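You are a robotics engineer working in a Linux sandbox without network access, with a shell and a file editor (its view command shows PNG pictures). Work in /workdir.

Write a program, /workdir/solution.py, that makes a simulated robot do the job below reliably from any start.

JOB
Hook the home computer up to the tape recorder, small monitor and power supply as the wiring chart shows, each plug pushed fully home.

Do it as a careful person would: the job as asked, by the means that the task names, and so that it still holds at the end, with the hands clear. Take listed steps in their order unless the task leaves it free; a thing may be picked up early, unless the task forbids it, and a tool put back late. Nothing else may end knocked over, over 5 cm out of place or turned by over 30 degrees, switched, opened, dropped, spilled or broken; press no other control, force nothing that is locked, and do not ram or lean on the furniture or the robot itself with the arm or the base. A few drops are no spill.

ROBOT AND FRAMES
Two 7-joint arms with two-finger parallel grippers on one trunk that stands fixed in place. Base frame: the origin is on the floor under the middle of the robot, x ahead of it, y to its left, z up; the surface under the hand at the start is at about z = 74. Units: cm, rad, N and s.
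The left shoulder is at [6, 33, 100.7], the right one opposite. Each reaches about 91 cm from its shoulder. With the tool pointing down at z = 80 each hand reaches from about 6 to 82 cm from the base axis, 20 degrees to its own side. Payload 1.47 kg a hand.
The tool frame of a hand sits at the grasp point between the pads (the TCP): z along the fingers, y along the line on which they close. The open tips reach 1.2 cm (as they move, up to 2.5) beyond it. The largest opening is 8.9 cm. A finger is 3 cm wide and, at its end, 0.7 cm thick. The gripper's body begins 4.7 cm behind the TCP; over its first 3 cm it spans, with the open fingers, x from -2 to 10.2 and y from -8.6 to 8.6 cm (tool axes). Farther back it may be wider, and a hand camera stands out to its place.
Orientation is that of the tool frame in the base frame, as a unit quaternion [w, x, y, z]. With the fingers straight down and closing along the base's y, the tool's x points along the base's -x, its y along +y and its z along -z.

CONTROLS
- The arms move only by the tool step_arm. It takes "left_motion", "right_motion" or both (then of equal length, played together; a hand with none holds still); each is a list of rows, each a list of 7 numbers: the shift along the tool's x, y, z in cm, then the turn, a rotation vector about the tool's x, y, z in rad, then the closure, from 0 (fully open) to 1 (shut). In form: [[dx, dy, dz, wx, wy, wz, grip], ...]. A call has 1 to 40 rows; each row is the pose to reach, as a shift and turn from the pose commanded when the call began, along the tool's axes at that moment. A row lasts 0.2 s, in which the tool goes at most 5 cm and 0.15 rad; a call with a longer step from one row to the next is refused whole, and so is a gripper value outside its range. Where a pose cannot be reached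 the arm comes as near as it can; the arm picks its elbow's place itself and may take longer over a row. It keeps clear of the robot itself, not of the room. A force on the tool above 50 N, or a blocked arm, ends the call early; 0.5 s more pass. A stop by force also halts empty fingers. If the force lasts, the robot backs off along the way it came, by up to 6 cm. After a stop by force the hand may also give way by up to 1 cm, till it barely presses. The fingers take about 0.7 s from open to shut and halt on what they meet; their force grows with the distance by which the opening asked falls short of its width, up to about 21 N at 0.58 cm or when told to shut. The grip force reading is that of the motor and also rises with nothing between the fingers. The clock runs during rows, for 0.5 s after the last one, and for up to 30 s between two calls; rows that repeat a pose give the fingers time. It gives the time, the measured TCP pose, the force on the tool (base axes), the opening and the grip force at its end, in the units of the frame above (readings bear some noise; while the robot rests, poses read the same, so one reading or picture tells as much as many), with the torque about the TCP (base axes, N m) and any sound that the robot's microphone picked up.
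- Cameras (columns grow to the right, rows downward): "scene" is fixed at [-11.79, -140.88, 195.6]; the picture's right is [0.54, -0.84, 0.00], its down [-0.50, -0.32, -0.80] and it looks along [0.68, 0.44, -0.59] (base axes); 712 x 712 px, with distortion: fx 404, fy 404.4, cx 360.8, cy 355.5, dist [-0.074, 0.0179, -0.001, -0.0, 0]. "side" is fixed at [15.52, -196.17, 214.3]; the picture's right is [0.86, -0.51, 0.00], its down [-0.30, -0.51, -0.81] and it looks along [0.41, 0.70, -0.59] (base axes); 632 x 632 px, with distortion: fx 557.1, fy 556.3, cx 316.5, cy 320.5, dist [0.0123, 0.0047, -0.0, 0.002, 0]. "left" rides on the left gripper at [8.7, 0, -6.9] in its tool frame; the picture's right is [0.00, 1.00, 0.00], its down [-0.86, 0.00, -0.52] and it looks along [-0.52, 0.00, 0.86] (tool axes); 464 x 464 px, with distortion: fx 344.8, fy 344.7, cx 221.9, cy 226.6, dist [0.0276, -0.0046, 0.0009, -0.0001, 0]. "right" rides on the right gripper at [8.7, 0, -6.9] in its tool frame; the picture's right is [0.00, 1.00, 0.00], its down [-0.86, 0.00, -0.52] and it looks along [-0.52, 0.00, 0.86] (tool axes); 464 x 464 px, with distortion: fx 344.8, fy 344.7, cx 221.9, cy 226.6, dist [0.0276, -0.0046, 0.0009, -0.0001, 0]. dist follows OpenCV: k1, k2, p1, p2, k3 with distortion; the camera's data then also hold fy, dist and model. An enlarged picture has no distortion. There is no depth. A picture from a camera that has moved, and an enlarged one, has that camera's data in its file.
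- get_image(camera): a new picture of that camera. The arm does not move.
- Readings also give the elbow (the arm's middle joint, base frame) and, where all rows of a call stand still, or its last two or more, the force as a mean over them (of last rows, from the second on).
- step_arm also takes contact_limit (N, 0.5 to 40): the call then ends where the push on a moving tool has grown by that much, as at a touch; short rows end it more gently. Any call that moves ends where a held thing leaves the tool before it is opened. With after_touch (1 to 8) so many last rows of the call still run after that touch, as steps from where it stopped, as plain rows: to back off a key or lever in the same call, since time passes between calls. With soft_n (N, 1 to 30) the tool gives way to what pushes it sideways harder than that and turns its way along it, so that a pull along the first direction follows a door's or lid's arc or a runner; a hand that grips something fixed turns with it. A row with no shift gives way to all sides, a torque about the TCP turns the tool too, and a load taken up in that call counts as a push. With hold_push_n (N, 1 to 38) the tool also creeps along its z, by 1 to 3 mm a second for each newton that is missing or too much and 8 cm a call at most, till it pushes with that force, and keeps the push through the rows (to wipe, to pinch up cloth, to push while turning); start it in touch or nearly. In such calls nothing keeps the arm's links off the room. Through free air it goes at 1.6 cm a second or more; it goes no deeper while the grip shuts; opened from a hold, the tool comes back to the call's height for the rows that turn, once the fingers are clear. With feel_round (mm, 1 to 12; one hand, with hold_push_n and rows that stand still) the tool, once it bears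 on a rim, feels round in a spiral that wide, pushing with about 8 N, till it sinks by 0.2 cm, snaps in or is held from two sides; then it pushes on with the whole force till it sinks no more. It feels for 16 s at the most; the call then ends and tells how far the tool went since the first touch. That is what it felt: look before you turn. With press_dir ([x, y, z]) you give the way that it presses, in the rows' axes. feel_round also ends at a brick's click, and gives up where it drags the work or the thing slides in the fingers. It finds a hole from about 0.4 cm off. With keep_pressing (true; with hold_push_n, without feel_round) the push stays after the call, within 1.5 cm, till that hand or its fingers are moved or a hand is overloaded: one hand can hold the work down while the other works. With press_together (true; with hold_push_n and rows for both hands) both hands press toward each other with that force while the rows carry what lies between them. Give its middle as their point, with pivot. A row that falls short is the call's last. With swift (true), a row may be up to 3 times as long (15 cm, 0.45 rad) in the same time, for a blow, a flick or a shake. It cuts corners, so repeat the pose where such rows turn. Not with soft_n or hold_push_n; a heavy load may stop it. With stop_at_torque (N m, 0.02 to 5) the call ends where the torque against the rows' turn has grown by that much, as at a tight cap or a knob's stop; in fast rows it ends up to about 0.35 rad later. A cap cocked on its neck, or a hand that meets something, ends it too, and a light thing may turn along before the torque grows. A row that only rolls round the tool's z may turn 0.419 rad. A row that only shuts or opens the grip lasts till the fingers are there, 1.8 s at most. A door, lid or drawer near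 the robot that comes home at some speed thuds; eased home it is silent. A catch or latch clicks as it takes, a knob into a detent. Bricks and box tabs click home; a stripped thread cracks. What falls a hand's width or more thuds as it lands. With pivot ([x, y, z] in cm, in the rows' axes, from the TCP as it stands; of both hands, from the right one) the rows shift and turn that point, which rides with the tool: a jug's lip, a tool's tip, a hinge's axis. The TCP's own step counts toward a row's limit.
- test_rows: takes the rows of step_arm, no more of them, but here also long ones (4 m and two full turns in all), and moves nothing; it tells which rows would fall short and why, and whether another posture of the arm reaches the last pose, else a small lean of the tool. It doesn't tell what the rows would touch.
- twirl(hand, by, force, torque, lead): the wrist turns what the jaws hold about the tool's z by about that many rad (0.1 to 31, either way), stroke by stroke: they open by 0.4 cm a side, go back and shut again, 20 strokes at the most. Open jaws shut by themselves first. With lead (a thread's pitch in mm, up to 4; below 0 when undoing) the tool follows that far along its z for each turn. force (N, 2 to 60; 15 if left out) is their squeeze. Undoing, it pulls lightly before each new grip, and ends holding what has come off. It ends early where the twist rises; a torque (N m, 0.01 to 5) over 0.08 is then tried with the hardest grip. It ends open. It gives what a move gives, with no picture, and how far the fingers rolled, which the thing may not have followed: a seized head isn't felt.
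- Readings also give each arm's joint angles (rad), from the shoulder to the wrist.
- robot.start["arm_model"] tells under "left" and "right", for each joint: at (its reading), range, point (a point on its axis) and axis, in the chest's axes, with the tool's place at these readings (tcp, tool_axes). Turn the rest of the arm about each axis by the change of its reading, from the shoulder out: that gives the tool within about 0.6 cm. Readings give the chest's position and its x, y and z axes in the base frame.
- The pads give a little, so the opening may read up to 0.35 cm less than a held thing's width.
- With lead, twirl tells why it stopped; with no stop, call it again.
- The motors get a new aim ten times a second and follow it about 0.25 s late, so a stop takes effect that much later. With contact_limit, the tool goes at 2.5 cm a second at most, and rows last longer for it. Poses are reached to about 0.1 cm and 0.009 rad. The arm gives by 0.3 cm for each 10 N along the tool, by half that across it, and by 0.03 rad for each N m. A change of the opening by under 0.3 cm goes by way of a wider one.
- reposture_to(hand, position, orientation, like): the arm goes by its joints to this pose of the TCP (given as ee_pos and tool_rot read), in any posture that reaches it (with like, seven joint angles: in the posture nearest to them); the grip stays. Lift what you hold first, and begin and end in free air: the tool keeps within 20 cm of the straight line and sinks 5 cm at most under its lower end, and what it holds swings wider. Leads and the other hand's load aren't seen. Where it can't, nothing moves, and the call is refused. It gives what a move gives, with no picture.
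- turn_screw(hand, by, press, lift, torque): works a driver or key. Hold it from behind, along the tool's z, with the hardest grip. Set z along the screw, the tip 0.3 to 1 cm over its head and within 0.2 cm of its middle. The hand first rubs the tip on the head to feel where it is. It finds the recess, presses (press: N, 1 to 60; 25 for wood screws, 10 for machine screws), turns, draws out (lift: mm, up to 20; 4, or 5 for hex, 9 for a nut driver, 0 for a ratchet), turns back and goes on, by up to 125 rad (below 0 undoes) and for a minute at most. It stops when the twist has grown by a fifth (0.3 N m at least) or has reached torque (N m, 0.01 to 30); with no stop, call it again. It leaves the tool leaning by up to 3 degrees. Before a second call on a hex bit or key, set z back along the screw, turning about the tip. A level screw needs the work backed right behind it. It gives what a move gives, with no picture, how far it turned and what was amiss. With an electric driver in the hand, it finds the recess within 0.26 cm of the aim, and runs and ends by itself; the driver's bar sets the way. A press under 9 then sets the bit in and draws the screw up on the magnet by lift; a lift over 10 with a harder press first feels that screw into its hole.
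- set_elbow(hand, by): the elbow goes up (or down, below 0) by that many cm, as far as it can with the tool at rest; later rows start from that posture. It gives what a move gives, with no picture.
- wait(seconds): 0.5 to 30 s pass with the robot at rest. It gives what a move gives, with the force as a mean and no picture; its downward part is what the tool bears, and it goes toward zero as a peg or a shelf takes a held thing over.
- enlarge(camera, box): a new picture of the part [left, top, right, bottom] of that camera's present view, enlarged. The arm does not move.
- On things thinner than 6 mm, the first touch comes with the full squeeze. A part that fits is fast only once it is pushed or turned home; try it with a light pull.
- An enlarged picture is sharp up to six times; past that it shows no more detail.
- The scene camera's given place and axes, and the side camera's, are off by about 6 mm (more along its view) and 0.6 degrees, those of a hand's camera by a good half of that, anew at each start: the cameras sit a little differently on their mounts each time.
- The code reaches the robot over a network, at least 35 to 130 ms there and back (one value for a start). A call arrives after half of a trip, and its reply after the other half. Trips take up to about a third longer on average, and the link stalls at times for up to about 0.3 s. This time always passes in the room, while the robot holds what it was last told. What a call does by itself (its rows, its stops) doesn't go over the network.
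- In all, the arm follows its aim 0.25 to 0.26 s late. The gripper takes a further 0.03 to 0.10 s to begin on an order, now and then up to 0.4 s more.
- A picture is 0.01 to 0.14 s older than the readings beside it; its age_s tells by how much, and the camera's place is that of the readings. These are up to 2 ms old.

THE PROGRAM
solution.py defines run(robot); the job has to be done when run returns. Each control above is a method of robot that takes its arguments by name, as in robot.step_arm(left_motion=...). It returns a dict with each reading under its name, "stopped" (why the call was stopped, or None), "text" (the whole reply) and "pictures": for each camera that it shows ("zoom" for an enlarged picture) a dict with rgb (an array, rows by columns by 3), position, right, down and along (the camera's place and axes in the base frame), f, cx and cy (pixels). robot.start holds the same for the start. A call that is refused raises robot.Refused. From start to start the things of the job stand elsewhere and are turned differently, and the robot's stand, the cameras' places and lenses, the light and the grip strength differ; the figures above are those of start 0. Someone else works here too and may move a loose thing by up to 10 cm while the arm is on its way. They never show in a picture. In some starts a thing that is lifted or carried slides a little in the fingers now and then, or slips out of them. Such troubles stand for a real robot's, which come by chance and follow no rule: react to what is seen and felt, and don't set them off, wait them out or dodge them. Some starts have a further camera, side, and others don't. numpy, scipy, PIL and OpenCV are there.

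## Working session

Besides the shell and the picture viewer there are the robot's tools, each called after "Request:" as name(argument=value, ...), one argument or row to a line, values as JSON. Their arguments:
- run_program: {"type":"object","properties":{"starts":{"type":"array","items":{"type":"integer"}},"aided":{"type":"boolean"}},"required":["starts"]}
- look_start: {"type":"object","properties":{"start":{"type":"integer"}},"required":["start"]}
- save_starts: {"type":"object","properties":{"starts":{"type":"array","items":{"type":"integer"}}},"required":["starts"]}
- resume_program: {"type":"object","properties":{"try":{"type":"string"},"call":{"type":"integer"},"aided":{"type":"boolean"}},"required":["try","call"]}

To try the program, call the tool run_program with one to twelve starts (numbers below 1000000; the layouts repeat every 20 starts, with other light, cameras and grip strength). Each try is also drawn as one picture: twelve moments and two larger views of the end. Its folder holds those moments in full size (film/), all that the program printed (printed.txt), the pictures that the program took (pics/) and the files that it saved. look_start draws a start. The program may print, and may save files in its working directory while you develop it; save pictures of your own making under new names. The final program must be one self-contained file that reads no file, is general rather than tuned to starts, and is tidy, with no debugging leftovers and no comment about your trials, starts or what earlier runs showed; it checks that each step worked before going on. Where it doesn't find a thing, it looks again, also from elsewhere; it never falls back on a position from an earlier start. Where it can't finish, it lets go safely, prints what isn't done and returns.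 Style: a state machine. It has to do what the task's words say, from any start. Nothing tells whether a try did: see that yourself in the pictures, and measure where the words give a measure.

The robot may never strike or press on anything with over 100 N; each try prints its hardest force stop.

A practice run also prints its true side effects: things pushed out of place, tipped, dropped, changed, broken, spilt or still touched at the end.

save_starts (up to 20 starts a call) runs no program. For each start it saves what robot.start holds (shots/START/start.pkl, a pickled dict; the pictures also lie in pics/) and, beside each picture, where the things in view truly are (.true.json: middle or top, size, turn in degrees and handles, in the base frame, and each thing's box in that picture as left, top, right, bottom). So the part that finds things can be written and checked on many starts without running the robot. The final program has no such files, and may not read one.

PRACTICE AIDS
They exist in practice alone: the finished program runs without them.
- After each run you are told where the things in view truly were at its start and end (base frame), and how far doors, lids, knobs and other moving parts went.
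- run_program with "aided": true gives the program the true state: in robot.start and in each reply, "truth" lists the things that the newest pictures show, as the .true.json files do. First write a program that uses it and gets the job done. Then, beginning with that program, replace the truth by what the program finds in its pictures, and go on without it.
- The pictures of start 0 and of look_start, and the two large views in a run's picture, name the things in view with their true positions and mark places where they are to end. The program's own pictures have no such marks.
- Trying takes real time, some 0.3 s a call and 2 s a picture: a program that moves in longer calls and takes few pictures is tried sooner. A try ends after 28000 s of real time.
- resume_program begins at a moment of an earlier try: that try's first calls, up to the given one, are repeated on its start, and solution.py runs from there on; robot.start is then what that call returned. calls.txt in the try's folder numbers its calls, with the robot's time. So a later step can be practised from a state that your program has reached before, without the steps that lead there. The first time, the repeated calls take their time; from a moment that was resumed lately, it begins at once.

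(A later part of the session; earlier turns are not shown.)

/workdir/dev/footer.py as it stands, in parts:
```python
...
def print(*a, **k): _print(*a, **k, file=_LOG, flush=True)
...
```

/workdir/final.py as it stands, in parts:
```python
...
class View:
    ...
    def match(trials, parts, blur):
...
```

Request:
run_program(
  starts=[400,401,402,403,405,406,413],
)

```text
start 400: the program ran to its end; ended at 459 s after 252 calls; force stops 0; side effects: none; picture: runs/024_start400/film.png
truly, at the start (base frame, cm): white lead middle [50.6, 25.8, 74.3]; white plug middle [59.2, 31.2, 74.6], turned -91.0 degrees; white plug middle [58.4, 20.8, 74.6], turned -82.0 degrees; red lead middle [49.3, 28.8, 74.3]; red plug middle [62.3, 36.9, 74.6], turned -105.0 degrees; red plug middle [55.0, 16.0, 74.6], turned -98.0 degrees; yellow lead middle [45.0, -6.0, 74.3]; yellow plug middle [58.0, 6.9, 74.6], turned -102.0 degrees; yellow plug middle [51.3, -23.3, 74.6], turned -102.0 degrees; black lead middle [57.4, -8.0, 74.4]; black plug middle [61.4, 0.5, 74.6], turned -90.0 degrees; small monitor middle [75.7, -30.1, 84.5], turned -100.0 degrees; power supply middle [80.5, -11.5, 78.5], turned -90.0 degrees; tape recorder middle [79.3, 34.5, 77.3], turned -90.0 degrees
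truly, at the end (base frame, cm): white lead middle [59.7, 25.8, 76.1]; white plug middle [67.4, 31.5, 77.0], turned -90.0 degrees; white plug middle [68.3, 20.5, 77.0], turned -90.0 degrees; red lead middle [58.6, 25.4, 75.4]; red plug middle [67.3, 37.5, 77.0], turned -90.0 degrees; red plug middle [68.3, 13.5, 77.0], turned -90.0 degrees; yellow lead middle [56.2, -6.8, 75.2]; yellow plug middle [68.1, 6.5, 77.0], turned -90.0 degrees; yellow plug middle [65.2, -22.1, 77.0], turned -99.0 degrees; black lead middle [60.0, -7.5, 75.0]; black plug middle [68.1, -0.5, 77.0], turned -90.0 degrees; tape recorder middle [79.3, 34.5, 77.3], turned -90.0 degrees; power supply middle [80.5, -11.5, 78.5], turned -90.0 degrees; small monitor middle [75.7, -30.1, 84.5], turned -100.0 degrees; home computer middle [79.8, 10.0, 77.5], turned -90.0 degrees
The white plug is in the recorder's EAR socket.
The white plug is in the computer's EAR socket.
The red plug is in the recorder's MIC socket.
The red plug is in the computer's MIC socket.
The yellow plug is in the computer's VIDEO socket.
The yellow plug is in the monitor's VIDEO socket.
The black plug is in the computer's POWER socket.
All plugs are home.

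start 401: the program ran to its end; ended at 478 s after 257 calls; force stops 0; side effects: none; picture: runs/024_start401/film.png
truly, at the start (base frame, cm): white lead middle [38.6, 30.4, 74.3]; white plug middle [47.9, 34.2, 74.6], turned -104.0 degrees; white plug middle [45.0, 22.6, 74.6], turned -104.0 degrees; red lead middle [32.6, 21.9, 74.2]; red plug middle [37.8, 36.1, 74.6], turned -71.0 degrees; red plug middle [45.4, 13.8, 74.6], turned -71.0 degrees; yellow lead middle [33.5, -6.4, 74.3]; yellow plug middle [45.6, 7.4, 74.6], turned -99.0 degrees; yellow plug middle [40.9, -23.2, 74.6], turned -99.0 degrees; black lead middle [45.7, -9.1, 74.4]; black plug middle [49.3, -0.4, 74.6], turned -87.0 degrees; tape recorder middle [69.1, 35.8, 77.3], turned -88.0 degrees; home computer middle [68.3, 10.4, 77.5], turned -89.0 degrees; small monitor middle [67.1, -28.5, 84.5], turned -93.0 degrees; power supply middle [68.9, -11.5, 78.5], turned -87.0 degrees
truly, at the end (base frame, cm): white lead middle [48.9, 26.6, 76.1]; white plug middle [57.2, 32.5, 77.0], turned -88.0 degrees; white plug middle [56.7, 20.8, 77.0], turned -89.0 degrees; red lead middle [47.9, 26.1, 75.4]; red plug middle [57.1, 38.5, 77.0], turned -89.0 degrees; red plug middle [56.8, 13.8, 77.0], turned -89.0 degrees; yellow lead middle [45.8, -7.2, 75.2]; yellow plug middle [56.7, 6.8, 77.0], turned -89.0 degrees; yellow plug middle [55.7, -21.8, 77.0], turned -92.0 degrees; black lead middle [48.5, -7.7, 75.0]; black plug middle [56.7, -0.2, 77.0], turned -90.0 degrees; power supply middle [68.9, -11.5, 78.5], turned -87.0 degrees; tape recorder middle [69.1, 35.8, 77.3], turned -88.0 degrees; home computer middle [68.3, 10.4, 77.5], turned -89.0 degrees; small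 monitor middle [67.1, -28.5, 84.5], turned -93.0 degrees
The white plug is in the recorder's EAR socket.
The white plug is in the computer's EAR socket.
The red plug is in the recorder's MIC socket.
The red plug is in the computer's MIC socket.
The yellow plug is in the computer's VIDEO socket.
The yellow plug is in the monitor's VIDEO socket.
The black plug is in the computer's POWER socket.
All plugs are home.

start 402: the program ran to its end; ended at 481 s after 274 calls; force stops 0; side effects: none; picture: runs/024_start402/film.png
truly, at the start (base frame, cm): white lead middle [30.2, 29.8, 74.4]; white plug middle [39.4, 33.4, 74.6], turned -105.0 degrees; white plug middle [36.8, 22.4, 74.6], turned -103.0 degrees; red lead middle [30.3, 29.7, 74.4]; red plug middle [40.0, 41.0, 74.6], turned -92.0 degrees; red plug middle [39.5, 18.7, 74.6], turned -82.0 degrees; yellow lead middle [25.1, -7.1, 74.3]; yellow plug middle [37.9, 6.0, 74.6], turned -102.0 degrees; yellow plug middle [31.6, -24.3, 74.6], turned -102.0 degrees; black lead middle [37.4, -8.0, 74.4]; black plug middle [41.4, 0.5, 74.6], turned -90.0 degrees; tape recorder middle [59.3, 34.5, 77.3], turned -90.0 degrees; power supply middle [60.5, -11.5, 78.5], turned -90.0 degrees; home computer middle [59.8, 10.0, 77.5], turned -90.0 degrees; small monitor middle [55.3, -28.2, 84.5], turned -88.0 degrees
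truly, at the end (base frame, cm): white lead middle [39.8, 26.0, 75.6]; white plug middle [47.3, 31.5, 77.0], turned -90.0 degrees; white plug middle [48.3, 20.5, 77.0], turned -90.0 degrees; red lead middle [38.8, 24.9, 75.5]; red plug middle [47.3, 37.5, 77.0], turned -90.0 degrees; red plug middle [48.3, 13.5, 77.0], turned -90.0 degrees; yellow lead middle [35.6, -7.3, 75.2]; yellow plug middle [48.1, 6.5, 77.0], turned -90.0 degrees; yellow plug middle [43.4, -22.3, 77.0], turned -91.0 degrees; black lead middle [40.0, -7.4, 75.0]; black plug middle [48.1, -0.5, 77.0], turned -91.0 degrees; tape recorder middle [59.3, 34.5, 77.3], turned -90.0 degrees; power supply middle [60.5, -11.5, 78.5], turned -90.0 degrees; small monitor middle [55.3, -28.2, 84.5], turned -88.0 degrees; home computer middle [59.8, 10.0, 77.5], turned -90.0 degrees
The white plug is in the recorder's EAR socket.
The red plug is in the recorder's MIC socket.
The white plug is in the computer's EAR socket.
The red plug is in the computer's MIC socket.
The yellow plug is in the computer's VIDEO socket.
The yellow plug is in the monitor's VIDEO socket.
The black plug is in the computer's POWER socket.
All plugs are home.

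start 403: the program ran to its end; ended at 495 s after 250 calls; force stops 0; side effects: none; picture: runs/024_start403/film.png
truly, at the start (base frame, cm): white lead middle [52.1, 24.9, 74.3]; white plug middle [58.8, 32.4, 74.6], turned -78.0 degrees; white plug middle [61.3, 20.6, 74.6], turned -78.0 degrees; red lead middle [41.9, 21.4, 74.2]; red plug middle [47.9, 35.3, 74.6], turned -74.0 degrees; red plug middle [54.3, 12.6, 74.6], turned -74.0 degrees; yellow lead middle [46.5, -9.5, 74.3]; yellow plug middle [53.5, 7.4, 74.6], turned -80.0 degrees; yellow plug middle [58.9, -23.1, 74.6], turned -80.0 degrees; black lead middle [57.4, -8.0, 74.4]; black plug middle [61.4, 0.5, 74.6], turned -90.0 degrees; tape recorder middle [77.6, 34.6, 77.3], turned -89.0 degrees
truly, at the end (base frame, cm): white lead middle [58.9, 25.4, 76.0]; white plug middle [66.0, 31.3, 77.0], turned -89.0 degrees; white plug middle [68.2, 20.5, 77.0], turned -92.0 degrees; red lead middle [57.6, 25.2, 75.4]; red plug middle [65.8, 37.3, 77.0], turned -89.0 degrees; red plug middle [67.9, 13.5, 77.0], turned -92.0 degrees; yellow lead middle [57.1, -7.6, 75.3]; yellow plug middle [67.4, 6.5, 76.9], turned -92.0 degrees; yellow plug middle [67.1, -22.3, 76.9], turned -92.0 degrees; black lead middle [59.7, -7.9, 74.9]; black plug middle [67.2, -0.5, 77.0], turned -92.0 degrees; tape recorder middle [77.8, 34.6, 77.3], turned -88.0 degrees; power supply middle [80.5, -11.5, 78.5], turned -90.0 degrees; home computer middle [79.2, 9.6, 77.5], turned -92.0 degrees; small monitor middle [78.8, -28.5, 84.5], turned -90.0 degrees
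The white plug is in the recorder's EAR socket.
The white plug is in the computer's EAR socket.
The red plug is in the recorder's MIC socket.
The red plug is in the computer's MIC socket.
The yellow plug is in the computer's VIDEO socket.
The yellow plug is in the monitor's VIDEO socket.
The black plug is in the computer's POWER socket.
All plugs are home.

start 405: the program ran to its end; ended at 502 s after 259 calls; force stops 0; side effects: none; picture: runs/024_start405/film.png
truly, at the start (base frame, cm): white lead middle [49.3, 30.8, 74.3]; white plug middle [58.4, 35.0, 74.6], turned -102.0 degrees; white plug middle [56.0, 23.3, 74.6], turned -102.0 degrees; red lead middle [44.8, 31.8, 74.3]; red plug middle [57.7, 39.6, 74.6], turned -109.0 degrees; red plug middle [49.9, 17.4, 74.6], turned -109.0 degrees; yellow lead middle [43.9, -8.6, 74.3]; yellow plug middle [49.3, 8.9, 74.6], turned -75.0 degrees; yellow plug middle [57.4, -21.0, 74.6], turned -75.0 degrees; black lead middle [54.2, -6.8, 74.4]; black plug middle [58.5, 1.5, 74.6], turned -93.0 degrees
truly, at the end (base frame, cm): white lead middle [59.4, 25.4, 76.0]; white plug middle [66.8, 30.9, 77.0], turned -90.0 degrees; white plug middle [68.3, 20.5, 77.0], turned -90.0 degrees; red lead middle [58.2, 25.1, 75.4]; red plug middle [66.8, 36.9, 77.0], turned -90.0 degrees; red plug middle [68.3, 13.5, 77.0], turned -90.0 degrees; yellow lead middle [57.3, -7.7, 75.3]; yellow plug middle [68.1, 6.4, 76.9], turned -89.0 degrees; yellow plug middle [67.1, -22.3, 76.9], turned -90.0 degrees; black lead middle [58.1, -6.5, 74.8]; black plug middle [68.1, -0.5, 76.9], turned -90.0 degrees; power supply middle [77.1, -11.4, 78.5], turned -93.0 degrees; tape recorder middle [78.7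, 33.8, 77.3], turned -90.0 degrees; small monitor middle [78.8, -28.5, 84.5], turned -90.0 degrees; home computer middle [79.8, 10.0, 77.5], turned -90.0 degrees
The white plug is in the recorder's EAR socket.
The white plug is in the computer's EAR socket.
The red plug is in the recorder's MIC socket.
The red plug is in the computer's MIC socket.
The yellow plug is in the computer's VIDEO socket.
The yellow plug is in the monitor's VIDEO socket.
The black plug is in the computer's POWER socket.
All plugs are home.

start 406: the program ran to its end; ended at 491 s after 251 calls; force stops 0; side effects: none; picture: runs/024_start406/film.png
truly, at the start (base frame, cm): white lead middle [49.1, 28.5, 74.3]; white plug middle [57.1, 35.2, 74.6], turned -90.0 degrees; white plug middle [57.2, 23.2, 74.6], turned -90.0 degrees; red lead middle [40.7, 22.6, 74.1]; red plug middle [49.6, 34.8, 74.6], turned -87.0 degrees; red plug middle [50.8, 11.3, 74.6], turned -87.0 degrees; yellow lead middle [48.2, -6.8, 74.3]; yellow plug middle [59.5, 7.6, 74.6], turned -95.0 degrees; yellow plug middle [56.5, -23.2, 74.6], turned -95.0 degrees; black lead middle [57.4, -8.0, 74.4]; black plug middle [61.4, 0.5, 74.6], turned -90.0 degrees; tape recorder middle [79.3, 34.5, 77.3], turned -90.0 degrees
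truly, at the end (base frame, cm): white lead middle [58.9, 25.4, 76.0]; white plug middle [67.3, 31.5, 77.0], turned -90.0 degrees; white plug middle [66.7, 20.5, 77.0], turned -88.0 degrees; red lead middle [57.9, 25.5, 75.4]; red plug middle [67.3, 37.5, 77.0], turned -90.0 degrees; red plug middle [66.9, 13.6, 77.0], turned -88.0 degrees; yellow lead middle [56.7, -7.9, 75.2]; yellow plug middle [67.0, 6.6, 77.0], turned -88.0 degrees; yellow plug middle [67.1, -22.3, 77.0], turned -90.0 degrees; black lead middle [59.6, -7.8, 74.9]; black plug middle [67.2, -0.5, 76.9], turned -88.0 degrees; tape recorder middle [79.3, 34.5, 77.3], turned -90.0 degrees; power supply middle [80.5, -11.5, 78.5], turned -90.0 degrees; home computer middle [78.5, 10.5, 77.5], turned -88.0 degrees
The white plug is in the recorder's EAR socket.
The white plug is in the computer's EAR socket.
The red plug is in the recorder's MIC socket.
The red plug is in the computer's MIC socket.
The yellow plug is in the computer's VIDEO socket.
The yellow plug is in the monitor's VIDEO socket.
The black plug is in the computer's POWER socket.
All plugs are home.

start 413: the program ran to its end; ended at 474 s after 258 calls; force stops 0; side effects: none; picture: runs/024_start413/film.png
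truly, at the start (base frame, cm): white lead middle [39.7, 36.7, 74.4]; white plug middle [49.9, 38.9, 74.6], turned -110.0 degrees; white plug middle [44.7, 28.6, 74.6], turned -110.0 degrees; red lead middle [38.3, 31.0, 74.5]; red plug middle [46.0, 45.1, 74.6], turned -74.0 degrees; red plug middle [49.0, 21.1, 74.6], turned -78.0 degrees; yellow lead middle [32.9, 2.4, 74.2]; yellow plug middle [41.8, 18.4, 74.6], turned -87.0 degrees; yellow plug middle [43.6, -12.6, 74.6], turned -87.0 degrees; black lead middle [47.4, -3.0, 74.4]; black plug middle [51.4, 5.5, 74.6], turned -90.0 degrees; tape recorder middle [69.3, 39.5, 77.3], turned -90.0 degrees; home computer middle [69.4, 14.5, 77.5], turned -89.0 degrees; small monitor middle [65.9, -24.4, 84.5], turned -98.0 degrees; power supply middle [70.5, -6.5, 78.5], turned -90.0 degrees
truly, at the end (base frame, cm): white lead middle [49.5, 30.5, 76.1]; white plug middle [57.3, 36.5, 77.0], turned -90.0 degrees; white plug middle [57.8, 24.8, 77.0], turned -89.0 degrees; red lead middle [48.6, 30.0, 75.4]; red plug middle [57.3, 42.5, 77.0], turned -90.0 degrees; red plug middle [57.9, 17.8, 77.0], turned -89.0 degrees; yellow lead middle [45.7, -2.1, 75.2]; yellow plug middle [57.8, 10.8, 77.0], turned -89.0 degrees; yellow plug middle [55.1, -16.7, 77.0], turned -98.0 degrees; black lead middle [49.9, -3.0, 74.9]; black plug middle [57.9, 3.8, 76.9], turned -89.0 degrees; tape recorder middle [69.3, 39.5, 77.3], turned -90.0 degrees; power supply middle [70.5, -6.5, 78.5], turned -90.0 degrees; small monitor middle [65.9, -24.4, 84.5], turned -98.0 degrees; home computer middle [69.4, 14.5, 77.5], turned -89.0 degrees
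The white plug is in the recorder's EAR socket.
The red plug is in the recorder's MIC socket.
The yellow plug is in the computer's VIDEO socket.
The red plug is in the computer's MIC socket.
The white plug is in the computer's EAR socket.
The yellow plug is in the monitor's VIDEO socket.
The black plug is in the computer's POWER socket.
All plugs are home.
```

View /workdir/runs/023_start404/film.png

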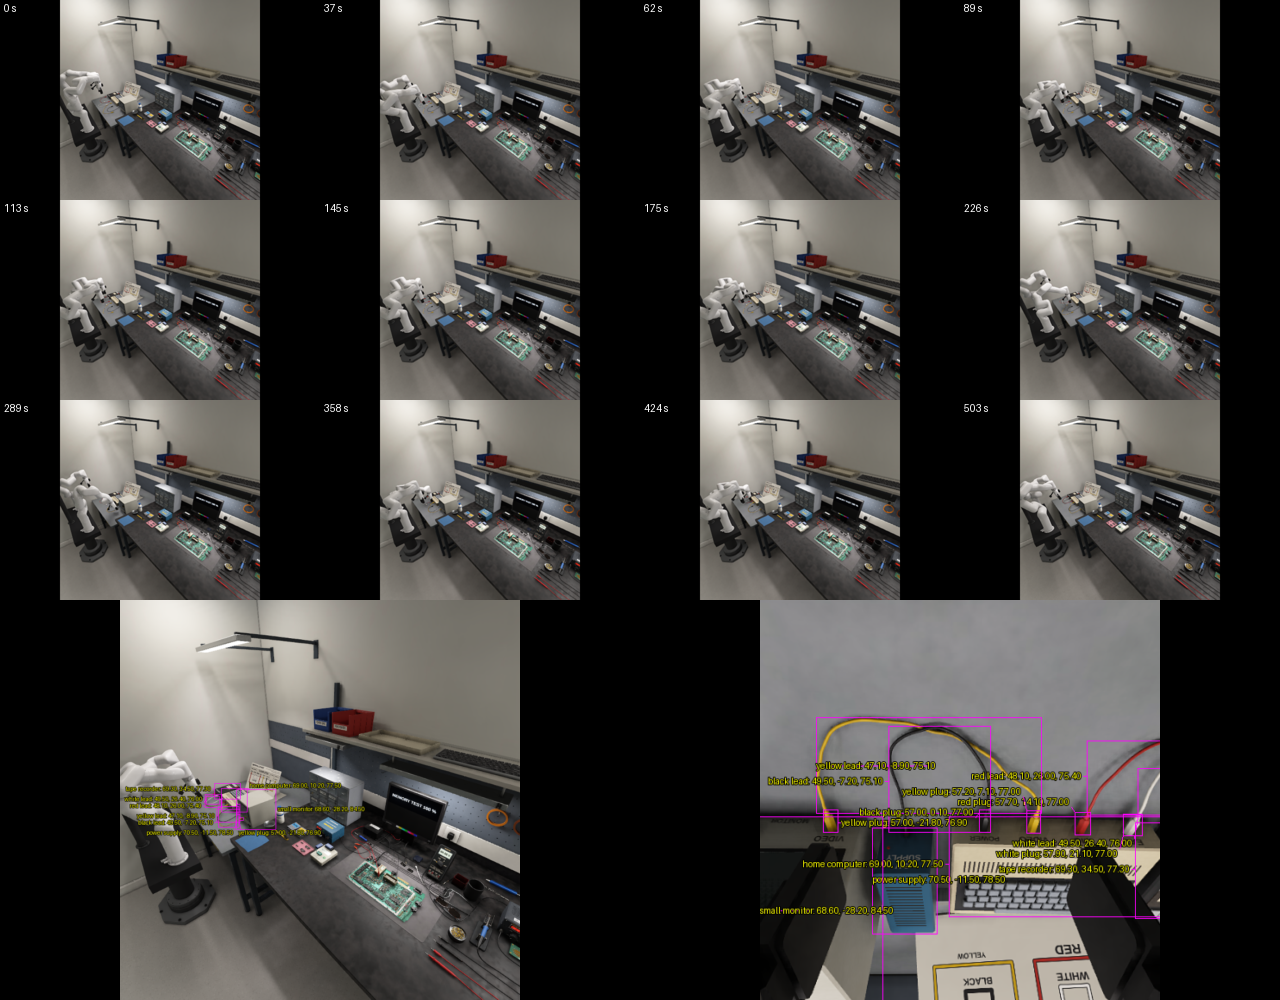

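Request:
run_program(
  starts=[414,415,416,417,418,419],
)

```text
start 414: the program ran to its end; ended at 476 s after 263 calls; force stops 0; side effects: none; picture: runs/025_start414/film.png
truly, at the start (base frame, cm): white lead middle [35.4, 24.3, 74.6]; white plug middle [40.6, 32.6, 74.7], turned -71.0 degrees; white plug middle [45.3, 22.3, 74.6], turned -66.0 degrees; red lead middle [37.7, 28.0, 74.3]; red plug middle [47.7, 39.3, 74.6], turned -92.0 degrees; red plug middle [46.7, 15.9, 74.6], turned -91.0 degrees; yellow lead middle [31.8, -14.4, 74.3]; yellow plug middle [35.7, 3.5, 74.6], turned -70.0 degrees; yellow plug middle [46.4, -25.6, 74.6], turned -70.0 degrees; black lead middle [42.4, -8.0, 74.4]; black plug middle [46.4, 0.5, 74.6], turned -90.0 degrees; power supply middle [65.5, -11.5, 78.5], turned -90.0 degrees; small monitor middle [63.0, -28.3, 84.5], turned -90.0 degrees; home computer middle [62.7, 9.2, 77.5], turned -91.0 degrees; tape recorder middle [63.2, 33.6, 77.3], turned -90.0 degrees
truly, at the end (base frame, cm): white lead middle [43.4, 25.3, 76.0]; white plug middle [51.5, 30.6, 77.0], turned -90.0 degrees; white plug middle [51.6, 19.9, 77.0], turned -91.0 degrees; red lead middle [42.2, 24.9, 75.4]; red plug middle [51.5, 36.6, 77.0], turned -90.0 degrees; red plug middle [51.5, 12.9, 77.0], turned -91.0 degrees; yellow lead middle [40.8, -8.1, 75.2]; yellow plug middle [51.1, 5.9, 77.0], turned -91.0 degrees; yellow plug middle [51.2, -22.2, 77.0], turned -89.0 degrees; black lead middle [44.1, -8.1, 75.0]; black plug middle [51.0, -1.1, 77.0], turned -91.0 degrees; tape recorder middle [63.5, 33.6, 77.3], turned -90.0 degrees; power supply middle [65.5, -11.5, 78.5], turned -90.0 degrees; home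 computer middle [62.9, 9.2, 77.5], turned -91.0 degrees; small monitor middle [63.0, -28.3, 84.5], turned -90.0 degrees
The white plug is in the recorder's EAR socket.
The red plug is in the recorder's MIC socket.
The red plug is in the computer's MIC socket.
The white plug is in the computer's EAR socket.
The yellow plug is in the computer's VIDEO socket.
The yellow plug is in the monitor's VIDEO socket.
The black plug is in the computer's POWER socket.
All plugs are home.

start 415: the program ran to its end; ended at 549 s after 306 calls; force stops 0; side effects: none; picture: runs/025_start415/film.png
truly, at the start (base frame, cm): white lead middle [40.8, 35.3, 74.3]; white plug middle [44.2, 44.8, 74.6], turned -56.0 degrees; white plug middle [50.9, 34.8, 74.6], turned -56.0 degrees; red lead middle [35.8, 38.7, 74.3]; red plug middle [45.6, 50.1, 74.6], turned -92.0 degrees; red plug middle [45.0, 26.6, 74.6], turned -92.0 degrees; yellow lead middle [41.9, 2.0, 74.3]; yellow plug middle [54.0, 15.9, 74.6], turned -94.0 degrees; yellow plug middle [50.0, -14.6, 74.6], turned -102.0 degrees; black lead middle [48.8, 3.9, 74.4]; black plug middle [56.2, 6.4, 74.6], turned -132.0 degrees; tape recorder middle [68.5, 44.7, 77.3], turned -89.0 degrees; power supply middle [69.1, -1.3, 78.5], turned -90.0 degrees; small monitor middle [68.8, -18.5, 84.5], turned -90.0 degrees; home computer middle [69.6, 19.8, 77.5], turned -90.0 degrees
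truly, at the end (base frame, cm): white lead middle [49.4, 35.6, 76.1]; white plug middle [57.0, 41.4, 77.0], turned -89.0 degrees; white plug middle [58.2, 30.3, 77.0], turned -90.0 degrees; red lead middle [48.3, 35.2, 75.4]; red plug middle [56.9, 47.4, 77.0], turned -89.0 degrees; red plug middle [58.2, 23.3, 77.0], turned -90.0 degrees; yellow lead middle [47.2, 2.1, 75.5]; yellow plug middle [58.0, 16.3, 77.0], turned -90.0 degrees; yellow plug middle [57.1, -12.3, 77.0], turned -90.0 degrees; black lead middle [49.1, 2.8, 75.0]; black plug middle [57.9, 9.3, 77.0], turned -90.0 degrees; power supply middle [69.1, -1.3, 78.5], turned -90.0 degrees; tape recorder middle [68.9, 44.6, 77.3], turned -89.0 degrees; small monitor middle [68.8, -18.5, 84.5], turned -90.0 degrees; home computer middle [69.6, 19.8, 77.5], turned -90.0 degrees
The white plug is in the recorder's EAR socket.
The white plug is in the computer's EAR socket.
The red plug is in the recorder's MIC socket.
The red plug is in the computer's MIC socket.
The yellow plug is in the computer's VIDEO socket.
The yellow plug is in the monitor's VIDEO socket.
The black plug is in the computer's POWER socket.
All plugs are home.

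start 416: the program ran to its end; ended at 461 s after 262 calls; force stops 0; side effects: none; picture: runs/025_start416/film.png
truly, at the start (base frame, cm): white lead middle [30.9, 31.0, 74.3]; white plug middle [38.9, 37.1, 74.6], turned -89.0 degrees; white plug middle [39.1, 25.1, 74.6], turned -89.0 degrees; red lead middle [27.5, 28.8, 74.3]; red plug middle [33.9, 42.5, 74.6], turned -76.0 degrees; red plug middle [39.7, 19.7, 74.6], turned -76.0 degrees; yellow lead middle [24.2, -1.3, 74.3]; yellow plug middle [28.1, 16.6, 74.6], turned -70.0 degrees; yellow plug middle [38.8, -12.5, 74.6], turned -70.0 degrees; black lead middle [33.7, -4.3, 74.4]; black plug middle [37.1, 4.4, 74.6], turned -87.0 degrees; tape recorder middle [59.3, 39.5, 77.3], turned -90.0 degrees; power supply middle [56.9, -6.4, 78.5], turned -87.0 degrees; home computer middle [59.8, 15.0, 77.5], turned -90.0 degrees; small monitor middle [58.8, -23.5, 84.5], turned -90.0 degrees
truly, at the end (base frame, cm): white lead middle [39.7, 30.8, 76.1]; white plug middle [47.3, 36.5, 77.0], turned -90.0 degrees; white plug middle [48.3, 25.5, 77.0], turned -90.0 degrees; red lead middle [38.6, 30.5, 75.4]; red plug middle [47.3, 42.5, 77.0], turned -90.0 degrees; red plug middle [48.3, 18.5, 77.0], turned -90.0 degrees; yellow lead middle [37.3, -2.6, 75.4]; yellow plug middle [48.1, 11.5, 77.0], turned -90.0 degrees; yellow plug middle [47.1, -17.3, 76.9], turned -90.0 degrees; black lead middle [38.1, -2.4, 74.9]; black plug middle [48.1, 4.5, 77.0], turned -90.0 degrees; power supply middle [56.9, -6.4, 78.5], turned -87.0 degrees; tape recorder middle [59.3, 39.5, 77.3], turned -90.0 degrees; small monitor middle [58.8, -23.5, 84.5], turned -90.0 degrees; home computer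 middle [59.8, 15.0, 77.5], turned -90.0 degrees
The white plug is in the recorder's EAR socket.
The white plug is in the computer's EAR socket.
The red plug is in the recorder's MIC socket.
The red plug is in the computer's MIC socket.
The yellow plug is in the computer's VIDEO socket.
The yellow plug is in the monitor's VIDEO socket.
The black plug is in the computer's POWER socket.
All plugs are home.

start 417: the program ran to its end; ended at 470 s after 248 calls; force stops 0; side effects: none; picture: runs/025_start417/film.png
truly, at the start (base frame, cm): white lead middle [35.8, 33.4, 74.3]; white plug middle [44.6, 38.4, 74.6], turned -97.0 degrees; white plug middle [43.1, 26.4, 74.6], turned -97.0 degrees; red lead middle [25.9, 27.7, 74.1]; red plug middle [34.2, 40.4, 74.6], turned -84.0 degrees; red plug middle [36.7, 17.0, 74.6], turned -84.0 degrees; yellow lead middle [30.7, -3.4, 74.3]; yellow plug middle [41.4, 11.4, 74.6], turned -93.0 degrees; yellow plug middle [39.7, -19.5, 74.6], turned -93.0 degrees; black lead middle [39.4, -2.2, 74.4]; black plug middle [43.5, 6.2, 74.6], turned -91.0 degrees; power supply middle [62.4, -6.2, 78.5], turned -91.0 degrees; small monitor middle [60.7, -24.6, 84.5], turned -95.0 degrees; home computer middle [64.8, 15.0, 77.5], turned -90.0 degrees; tape recorder middle [63.5, 39.4, 77.3], turned -93.0 degrees
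truly, at the end (base frame, cm): white lead middle [44.5, 30.8, 76.1]; white plug middle [52.0, 36.5, 77.0], turned -92.0 degrees; white plug middle [53.3, 25.5, 77.0], turned -90.0 degrees; red lead middle [43.6, 30.6, 75.4]; red plug middle [52.2, 42.5, 77.0], turned -93.0 degrees; red plug middle [53.3, 18.5, 77.0], turned -90.0 degrees; yellow lead middle [41.1, -2.1, 75.4]; yellow plug middle [53.1, 11.5, 77.0], turned -90.0 degrees; yellow plug middle [49.5, -17.5, 76.9], turned -95.0 degrees; black lead middle [43.3, -1.8, 75.0]; black plug middle [53.1, 4.5, 77.0], turned -90.0 degrees; power supply middle [62.4, -6.2, 78.5], turned -91.0 degrees; tape recorder middle [64.1, 39.1, 77.3], turned -92.0 degrees; small monitor middle [60.7, -24.6, 84.5], turned -95.0 degrees; home computer middle [64.8, 15.0, 77.5], turned -90.0 degrees
The white plug is in the recorder's EAR socket.
The white plug is in the computer's EAR socket.
The red plug is in the recorder's MIC socket.
The red plug is in the computer's MIC socket.
The yellow plug is in the computer's VIDEO socket.
The yellow plug is in the monitor's VIDEO socket.
The black plug is in the computer's POWER socket.
All plugs are home.

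start 418: the program ran to its end; ended at 524 s after 313 calls; force stops 0; side effects: none; picture: runs/025_start418/film.png
truly, at the start (base frame, cm): white lead middle [36.8, 27.8, 74.5]; white plug middle [43.8, 35.0, 74.6], turned -78.0 degrees; white plug middle [45.9, 23.4, 74.6], turned -81.0 degrees; red lead middle [36.6, 27.1, 74.4]; red plug middle [44.2, 39.6, 74.6], turned -87.0 degrees; red plug middle [47.8, 16.5, 74.6], turned -84.0 degrees; yellow lead middle [30.3, -5.6, 74.3]; yellow plug middle [34.7, 12.2, 74.6], turned -72.0 degrees; yellow plug middle [44.5, -17.2, 74.6], turned -72.0 degrees; black lead middle [42.4, -8.0, 74.4]; black plug middle [46.4, 0.5, 74.6], turned -90.0 degrees; small monitor middle [60.2, -28.7, 84.5], turned -90.0 degrees; power supply middle [65.5, -11.5, 78.5], turned -90.0 degrees; home computer middle [64.8, 10.0, 77.5], turned -90.0 degrees; tape recorder middle [64.3, 34.5, 77.3], turned -90.0 degrees
truly, at the end (base frame, cm): white lead middle [44.7, 26.0, 75.8]; white plug middle [52.3, 31.5, 77.0], turned -90.0 degrees; white plug middle [53.3, 20.5, 77.0], turned -90.0 degrees; red lead middle [43.8, 24.9, 75.5]; red plug middle [52.4, 37.5, 77.0], turned -90.0 degrees; red plug middle [53.3, 13.5, 77.0], turned -90.0 degrees; yellow lead middle [40.7, -7.4, 75.1]; yellow plug middle [53.1, 6.5, 76.9], turned -91.0 degrees; yellow plug middle [48.5, -22.5, 77.0], turned -90.0 degrees; black lead middle [45.0, -7.6, 75.0]; black plug middle [53.1, -0.6, 77.0], turned -89.0 degrees; tape recorder middle [64.3, 34.5, 77.3], turned -90.0 degrees; power supply middle [65.5, -11.5, 78.5], turned -90.0 degrees; small monitor middle [60.2, -28.7, 84.5], turned -90.0 degrees; home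 computer middle [64.8, 10.0, 77.5], turned -90.0 degrees
The white plug is in the recorder's EAR socket.
The red plug is in the recorder's MIC socket.
The red plug is in the computer's MIC socket.
The white plug is in the computer's EAR socket.
The yellow plug is in the computer's VIDEO socket.
The yellow plug is in the monitor's VIDEO socket.
The black plug is in the computer's POWER socket.
All plugs are home.

start 419: the program ran to its end; ended at 485 s after 278 calls; force stops 0; side effects: none; picture: runs/025_start419/film.png
truly, at the start (base frame, cm): white lead middle [38.9, 32.0, 74.3]; white plug middle [48.3, 35.9, 74.6], turned -104.0 degrees; white plug middle [45.4, 24.2, 74.6], turned -104.0 degrees; red lead middle [28.3, 30.7, 74.3]; red plug middle [40.7, 39.2, 74.6], turned -106.0 degrees; red plug middle [34.2, 16.7, 74.6], turned -106.0 degrees; yellow lead middle [32.0, 2.1, 74.3]; yellow plug middle [45.1, 14.8, 74.6], turned -103.0 degrees; yellow plug middle [37.9, -15.3, 74.6], turned -103.0 degrees; black lead middle [38.9, -6.9, 74.4]; black plug middle [43.2, 1.5, 74.6], turned -92.0 degrees; tape recorder middle [64.3, 34.5, 77.3], turned -90.0 degrees; power supply middle [61.9, -11.3, 78.5], turned -92.0 degrees; small monitor middle [63.3, -29.5, 84.5], turned -93.0 degrees; home computer middle [64.8, 10.0, 77.5], turned -90.0 degrees
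truly, at the end (base frame, cm): white lead middle [44.7, 25.8, 76.0]; white plug middle [52.4, 31.5, 77.0], turned -90.0 degrees; white plug middle [53.3, 20.5, 77.0], turned -90.0 degrees; red lead middle [43.6, 25.5, 75.4]; red plug middle [52.3, 37.5, 77.0], turned -91.0 degrees; red plug middle [53.3, 13.5, 77.0], turned -90.0 degrees; yellow lead middle [42.3, -7.8, 75.4]; yellow plug middle [53.1, 6.5, 77.0], turned -90.0 degrees; yellow plug middle [51.9, -22.7, 77.0], turned -93.0 degrees; black lead middle [43.0, -6.5, 74.8]; black plug middle [53.1, -0.5, 76.8], turned -90.0 degrees; power supply middle [61.9, -11.3, 78.5], turned -92.0 degrees; tape recorder middle [64.3, 34.5, 77.3], turned -90.0 degrees; home computer middle [64.8, 10.0, 77.5], turned -90.0 degrees; small monitor middle [63.3, -29.5, 84.5], turned -93.0 degrees
The white plug is in the recorder's EAR socket.
The white plug is in the computer's EAR socket.
The red plug is in the recorder's MIC socket.
The yellow plug is in the computer's VIDEO socket.
The red plug is in the computer's MIC socket.
The yellow plug is in the monitor's VIDEO socket.
The black plug is in the computer's POWER socket.
All plugs are home.
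```

```bash
cd /workdir; python3 - <<'E'
import glob,re
for d in sorted(glob.glob('runs/02[345]_start*')):
    s=''.join({'step_arm':'s','reposture_to':'R','get_image':'g','enlarge':'e'}[l.split()[3]] for l in open(d+'/calls.txt'))
    full=r'gses{2,7}esgses{8,60}ge'
    n=len(re.findall(full,s)); t=re.sub(full,'#',s); t=re.sub(r'Rs?gee','v',t); t=re.sub(r's*R+s*g(?=s*R)','a',re.sub(r's*(Rs*)+#','#',t))
    print(d[-3:],n,t)
E
```

```text
404 7 vvv#ssRRsgsessssssg##sRsg##sRsg##veeeesveee
407 7 vRvv###sRsRsg#sRsRsg#sssssssssssge##veeeesveee
408 7 vvvvv#######veeeesveee
409 7 vvv###ssRsg##sRsg##veeeeesvee
410 7 vvv##ssRsgsessssssgsRsg#####veeeeesvee
411 7 Rvvv####ssRsg###veeeeesvee
412 7 vvv##sRsgsesssg#####veeeesveee
400 7 vvv#ssRsg######veeeeesvee
401 7 vvv#sRsg##sRsRsg####veeeeesvee
402 7 vvv##asRsgsesssesgsessssssgesg#####veeeesveee
403 7 vvv###ssRsg####veeeeesvee
405 7 vvv######sRRsgsesssesssg#veeeesveee
406 7 vvv#sRsg##ssRsg####veeeeesvee
413 7 vvv#sRsg######veeeeesvee
414 7 vvv###sv##sRsRsg##veeeesveee
415 7 vvvvvvvvvvvv#sv######veeeeesvee
416 7 vvvvv#sRsg######veeeesveee
417 7 vvv###sRsg####veeeeesveee
418 7 vvv#sRsg##sRsg##sRsRsgsessesgsesssssssssssssssssssssssssssssssssssssssssssg##veeeeesvee
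419 7 vvv#sRsg######veeeesveee
```

```bash
cd /workdir; python3 - <<'E'
import glob,re,os,cv2,numpy as np
rows=[]
for d in sorted(glob.glob('runs/02[345]_start*')):
    if d[-3:] not in ('402','405','410','412','418','407'): continue
    s=''.join({'step_arm':'s','reposture_to':'R','get_image':'g','enlarge':'e'}[l.split()[3]] for l in open(d+'/calls.txt'))
    F=sorted([f for f in glob.glob(d+'/pics/*.png') if not os.path.basename(f).startswith('000')],key=lambda f:int(os.path.basename(f).split('_')[0]))
    idx=[i for i,c in enumerate(s) if c in 'ge']; assert len(idx)==len(F)
    t=re.sub(r'gses{2,7}esgses{8,30}ge',lambda m:'#'*len(m.group()),s)
    t=re.sub(r'Rs?ge+',lambda m:'v'*len(m.group()),t)
    keep=[F[k] for k,i in enumerate(idx) if t[i] in 'ge' and not re.match(r'gs*R',t[i:])or (t[i]=='g' and t[i-3:i]=='sss')][:7]
    T=[]
    for f in keep:
        im=cv2.resize(cv2.imread(f),(215,215),interpolation=cv2.INTER_AREA)[::-1,::-1].copy()
        for c,w in (((0,0,0),3),((0,255,255),1)): cv2.putText(im,d[-3:]+' '+os.path.basename(f)[:-4],(3,14),0,.45,c,w)
        T.append(im)
    rows.append(np.hstack(T+[np.zeros((215,215,3),np.uint8)]*(7-len(T))))
cv2.imwrite('view/a.png',np.vstack(rows))
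E
```

```text
(no output)
```

View /workdir/view/a.png

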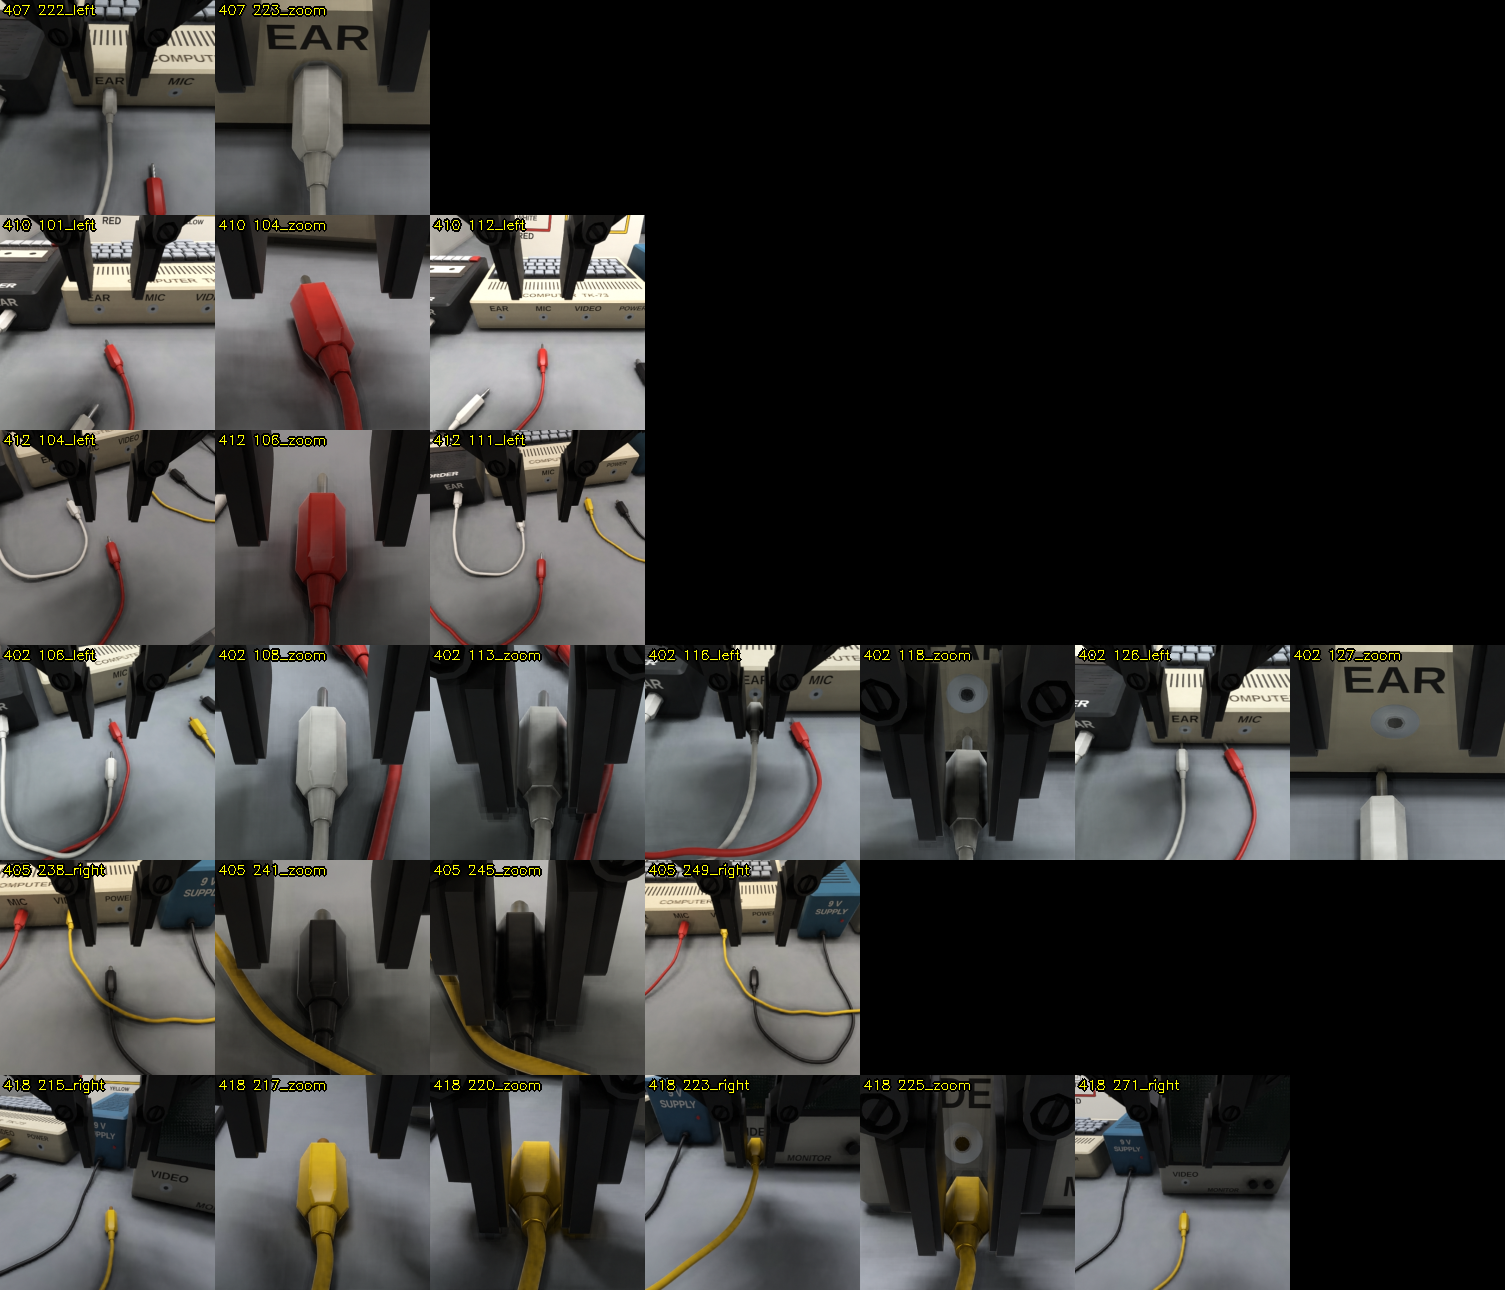

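```bash
cd /workdir && md5sum solution.py final_v022.py && wc -l solution.py && python3 -m py_compile solution.py && echo compiled && grep -nE "open\(|pickle|imread|imwrite|np\.load|np\.save|truth|\.json|time\.sleep" solution.py; echo ---; grep -nE "^import|^from" solution.py; echo ---; grep -niE "#.*(start [0-9]|trial|earlier run|layout|debug)" solution.py; echo ---; sed -n 1,90p solution.py
```

```text
5defc596d8edcde6f8b03d2ec2d7d01c  solution.py
5defc596d8edcde6f8b03d2ec2d7d01c  final_v022.py
1650 solution.py
compiled
---
7:import copy
8:import itertools
9:import statistics
10:from collections import Counter, defaultdict, namedtuple
11:from enum import Enum, auto
13:import cv2
14:import numpy as np
15:from numpy import radians
16:from numpy.linalg import norm
17:from scipy.spatial.transform import Rotation
---
---
"""Wires the home computer to the tape recorder, the monitor and the power supply.

The hand cameras find the devices and the plugs by fitting their outlines to the pictures. Each plug
is gripped from above and behind, shown to the camera together with its socket, and pushed in by
small corrected steps till it snaps home. Units are cm, rad and N.
"""
import copy
import itertools
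import statistics
from collections import Counter, defaultdict, namedtuple
from enum import Enum, auto

import cv2
import numpy as np
from numpy import radians
from numpy.linalg import norm
from scipy.spatial.transform import Rotation

# The wiring chart.
Link = namedtuple("Link", "colour device label")
CHART = [Link("white", "recorder", "EAR"), Link("white", "computer", "EAR"),
         Link("red", "recorder", "MIC"), Link("red", "computer", "MIC"),
         Link("yellow", "computer", "VIDEO"), Link("yellow", "monitor", "VIDEO"),
         Link("black", "computer", "POWER")]

# The devices: width, depth and height, and how far left of the front's middle each socket lies.
DEVICES = {"recorder": (14.0, 21.5, 6.0), "computer": (30.0, 20.5, 6.0), "monitor": (21.0, 21.0, 21.0)}
SOCKETS = {"recorder": {"MIC": 3.0, "EAR": -3.0},
           "computer": {"EAR": 10.5, "MIC": 3.5, "VIDEO": -3.5, "POWER": -10.5},
           "monitor": {"VIDEO": 6.0}}
SOCKET_HEIGHT = 3.0
RING_RADIUS = 0.75

# The plugs: length and radius of each pin; place and radius of the rims of the body and the boot.
PINS = {"white": (1.4, 0.175), "red": (1.4, 0.175), "yellow": (1.0, 0.225), "black": (1.0, 0.275)}
BODY = [(0.0, 0.71), (-2.35, 0.71), (-2.85, 0.5)]
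BOOT = [(-2.75, 0.42), (-3.8, 0.28)]
HALF_BODY = 1.4
PLUG_MIDDLE = np.array([-HALF_BODY, 0, 0])
AXIS_HEIGHT = 0.6

# The robot.
ROUGH_TABLE_HEIGHT = 74.0
WORK_AREA = ((15.0, -50.0), (85.0, 65.0))
NEAREST_WALL = 49.0
FULL_OPENING = 8.87
FINGER_REACH = 2.5
FINGER_HALF_WIDTH = 1.5
FOREARM_OFFSET = 8.0
LINK_RADIUS = 6.0
LOWEST_ELBOW = 108.0


# --------------------------------------------------------------------------- geometry

UP = np.array([0.0, 0.0, 1.0])
FINGERS_DOWN = np.diag([-1.0, 1.0, -1.0])


def turn(vector):
    """Rotation matrix of a rotation vector."""
    return cv2.Rodrigues(np.asarray(vector, float))[0]


def turn_vector(matrix):
    return Rotation.from_matrix(matrix).as_rotvec()


def attitude(yaw=0.0, pitch=0.0, roll=0.0):
    """Axes whose x heads along yaw, is raised by pitch and has the frame rolled about it."""
    return turn([0, 0, yaw]) @ turn([0, -pitch, 0]) @ turn([roll, 0, 0])


def heading(yaw):
    return np.array([np.cos(yaw), np.sin(yaw), 0.0])


def wrap(angle):
    return (angle + np.pi) % (2 * np.pi) - np.pi


class Pose:
    """A place and a set of axes (the columns of R)."""

    def __init__(self, p, R):
        self.p, self.R = np.array(p, float), np.array(R, float)

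    def __matmul__(self, other):
        return Pose(self.apply(other.p), self.R @ other.R)
```

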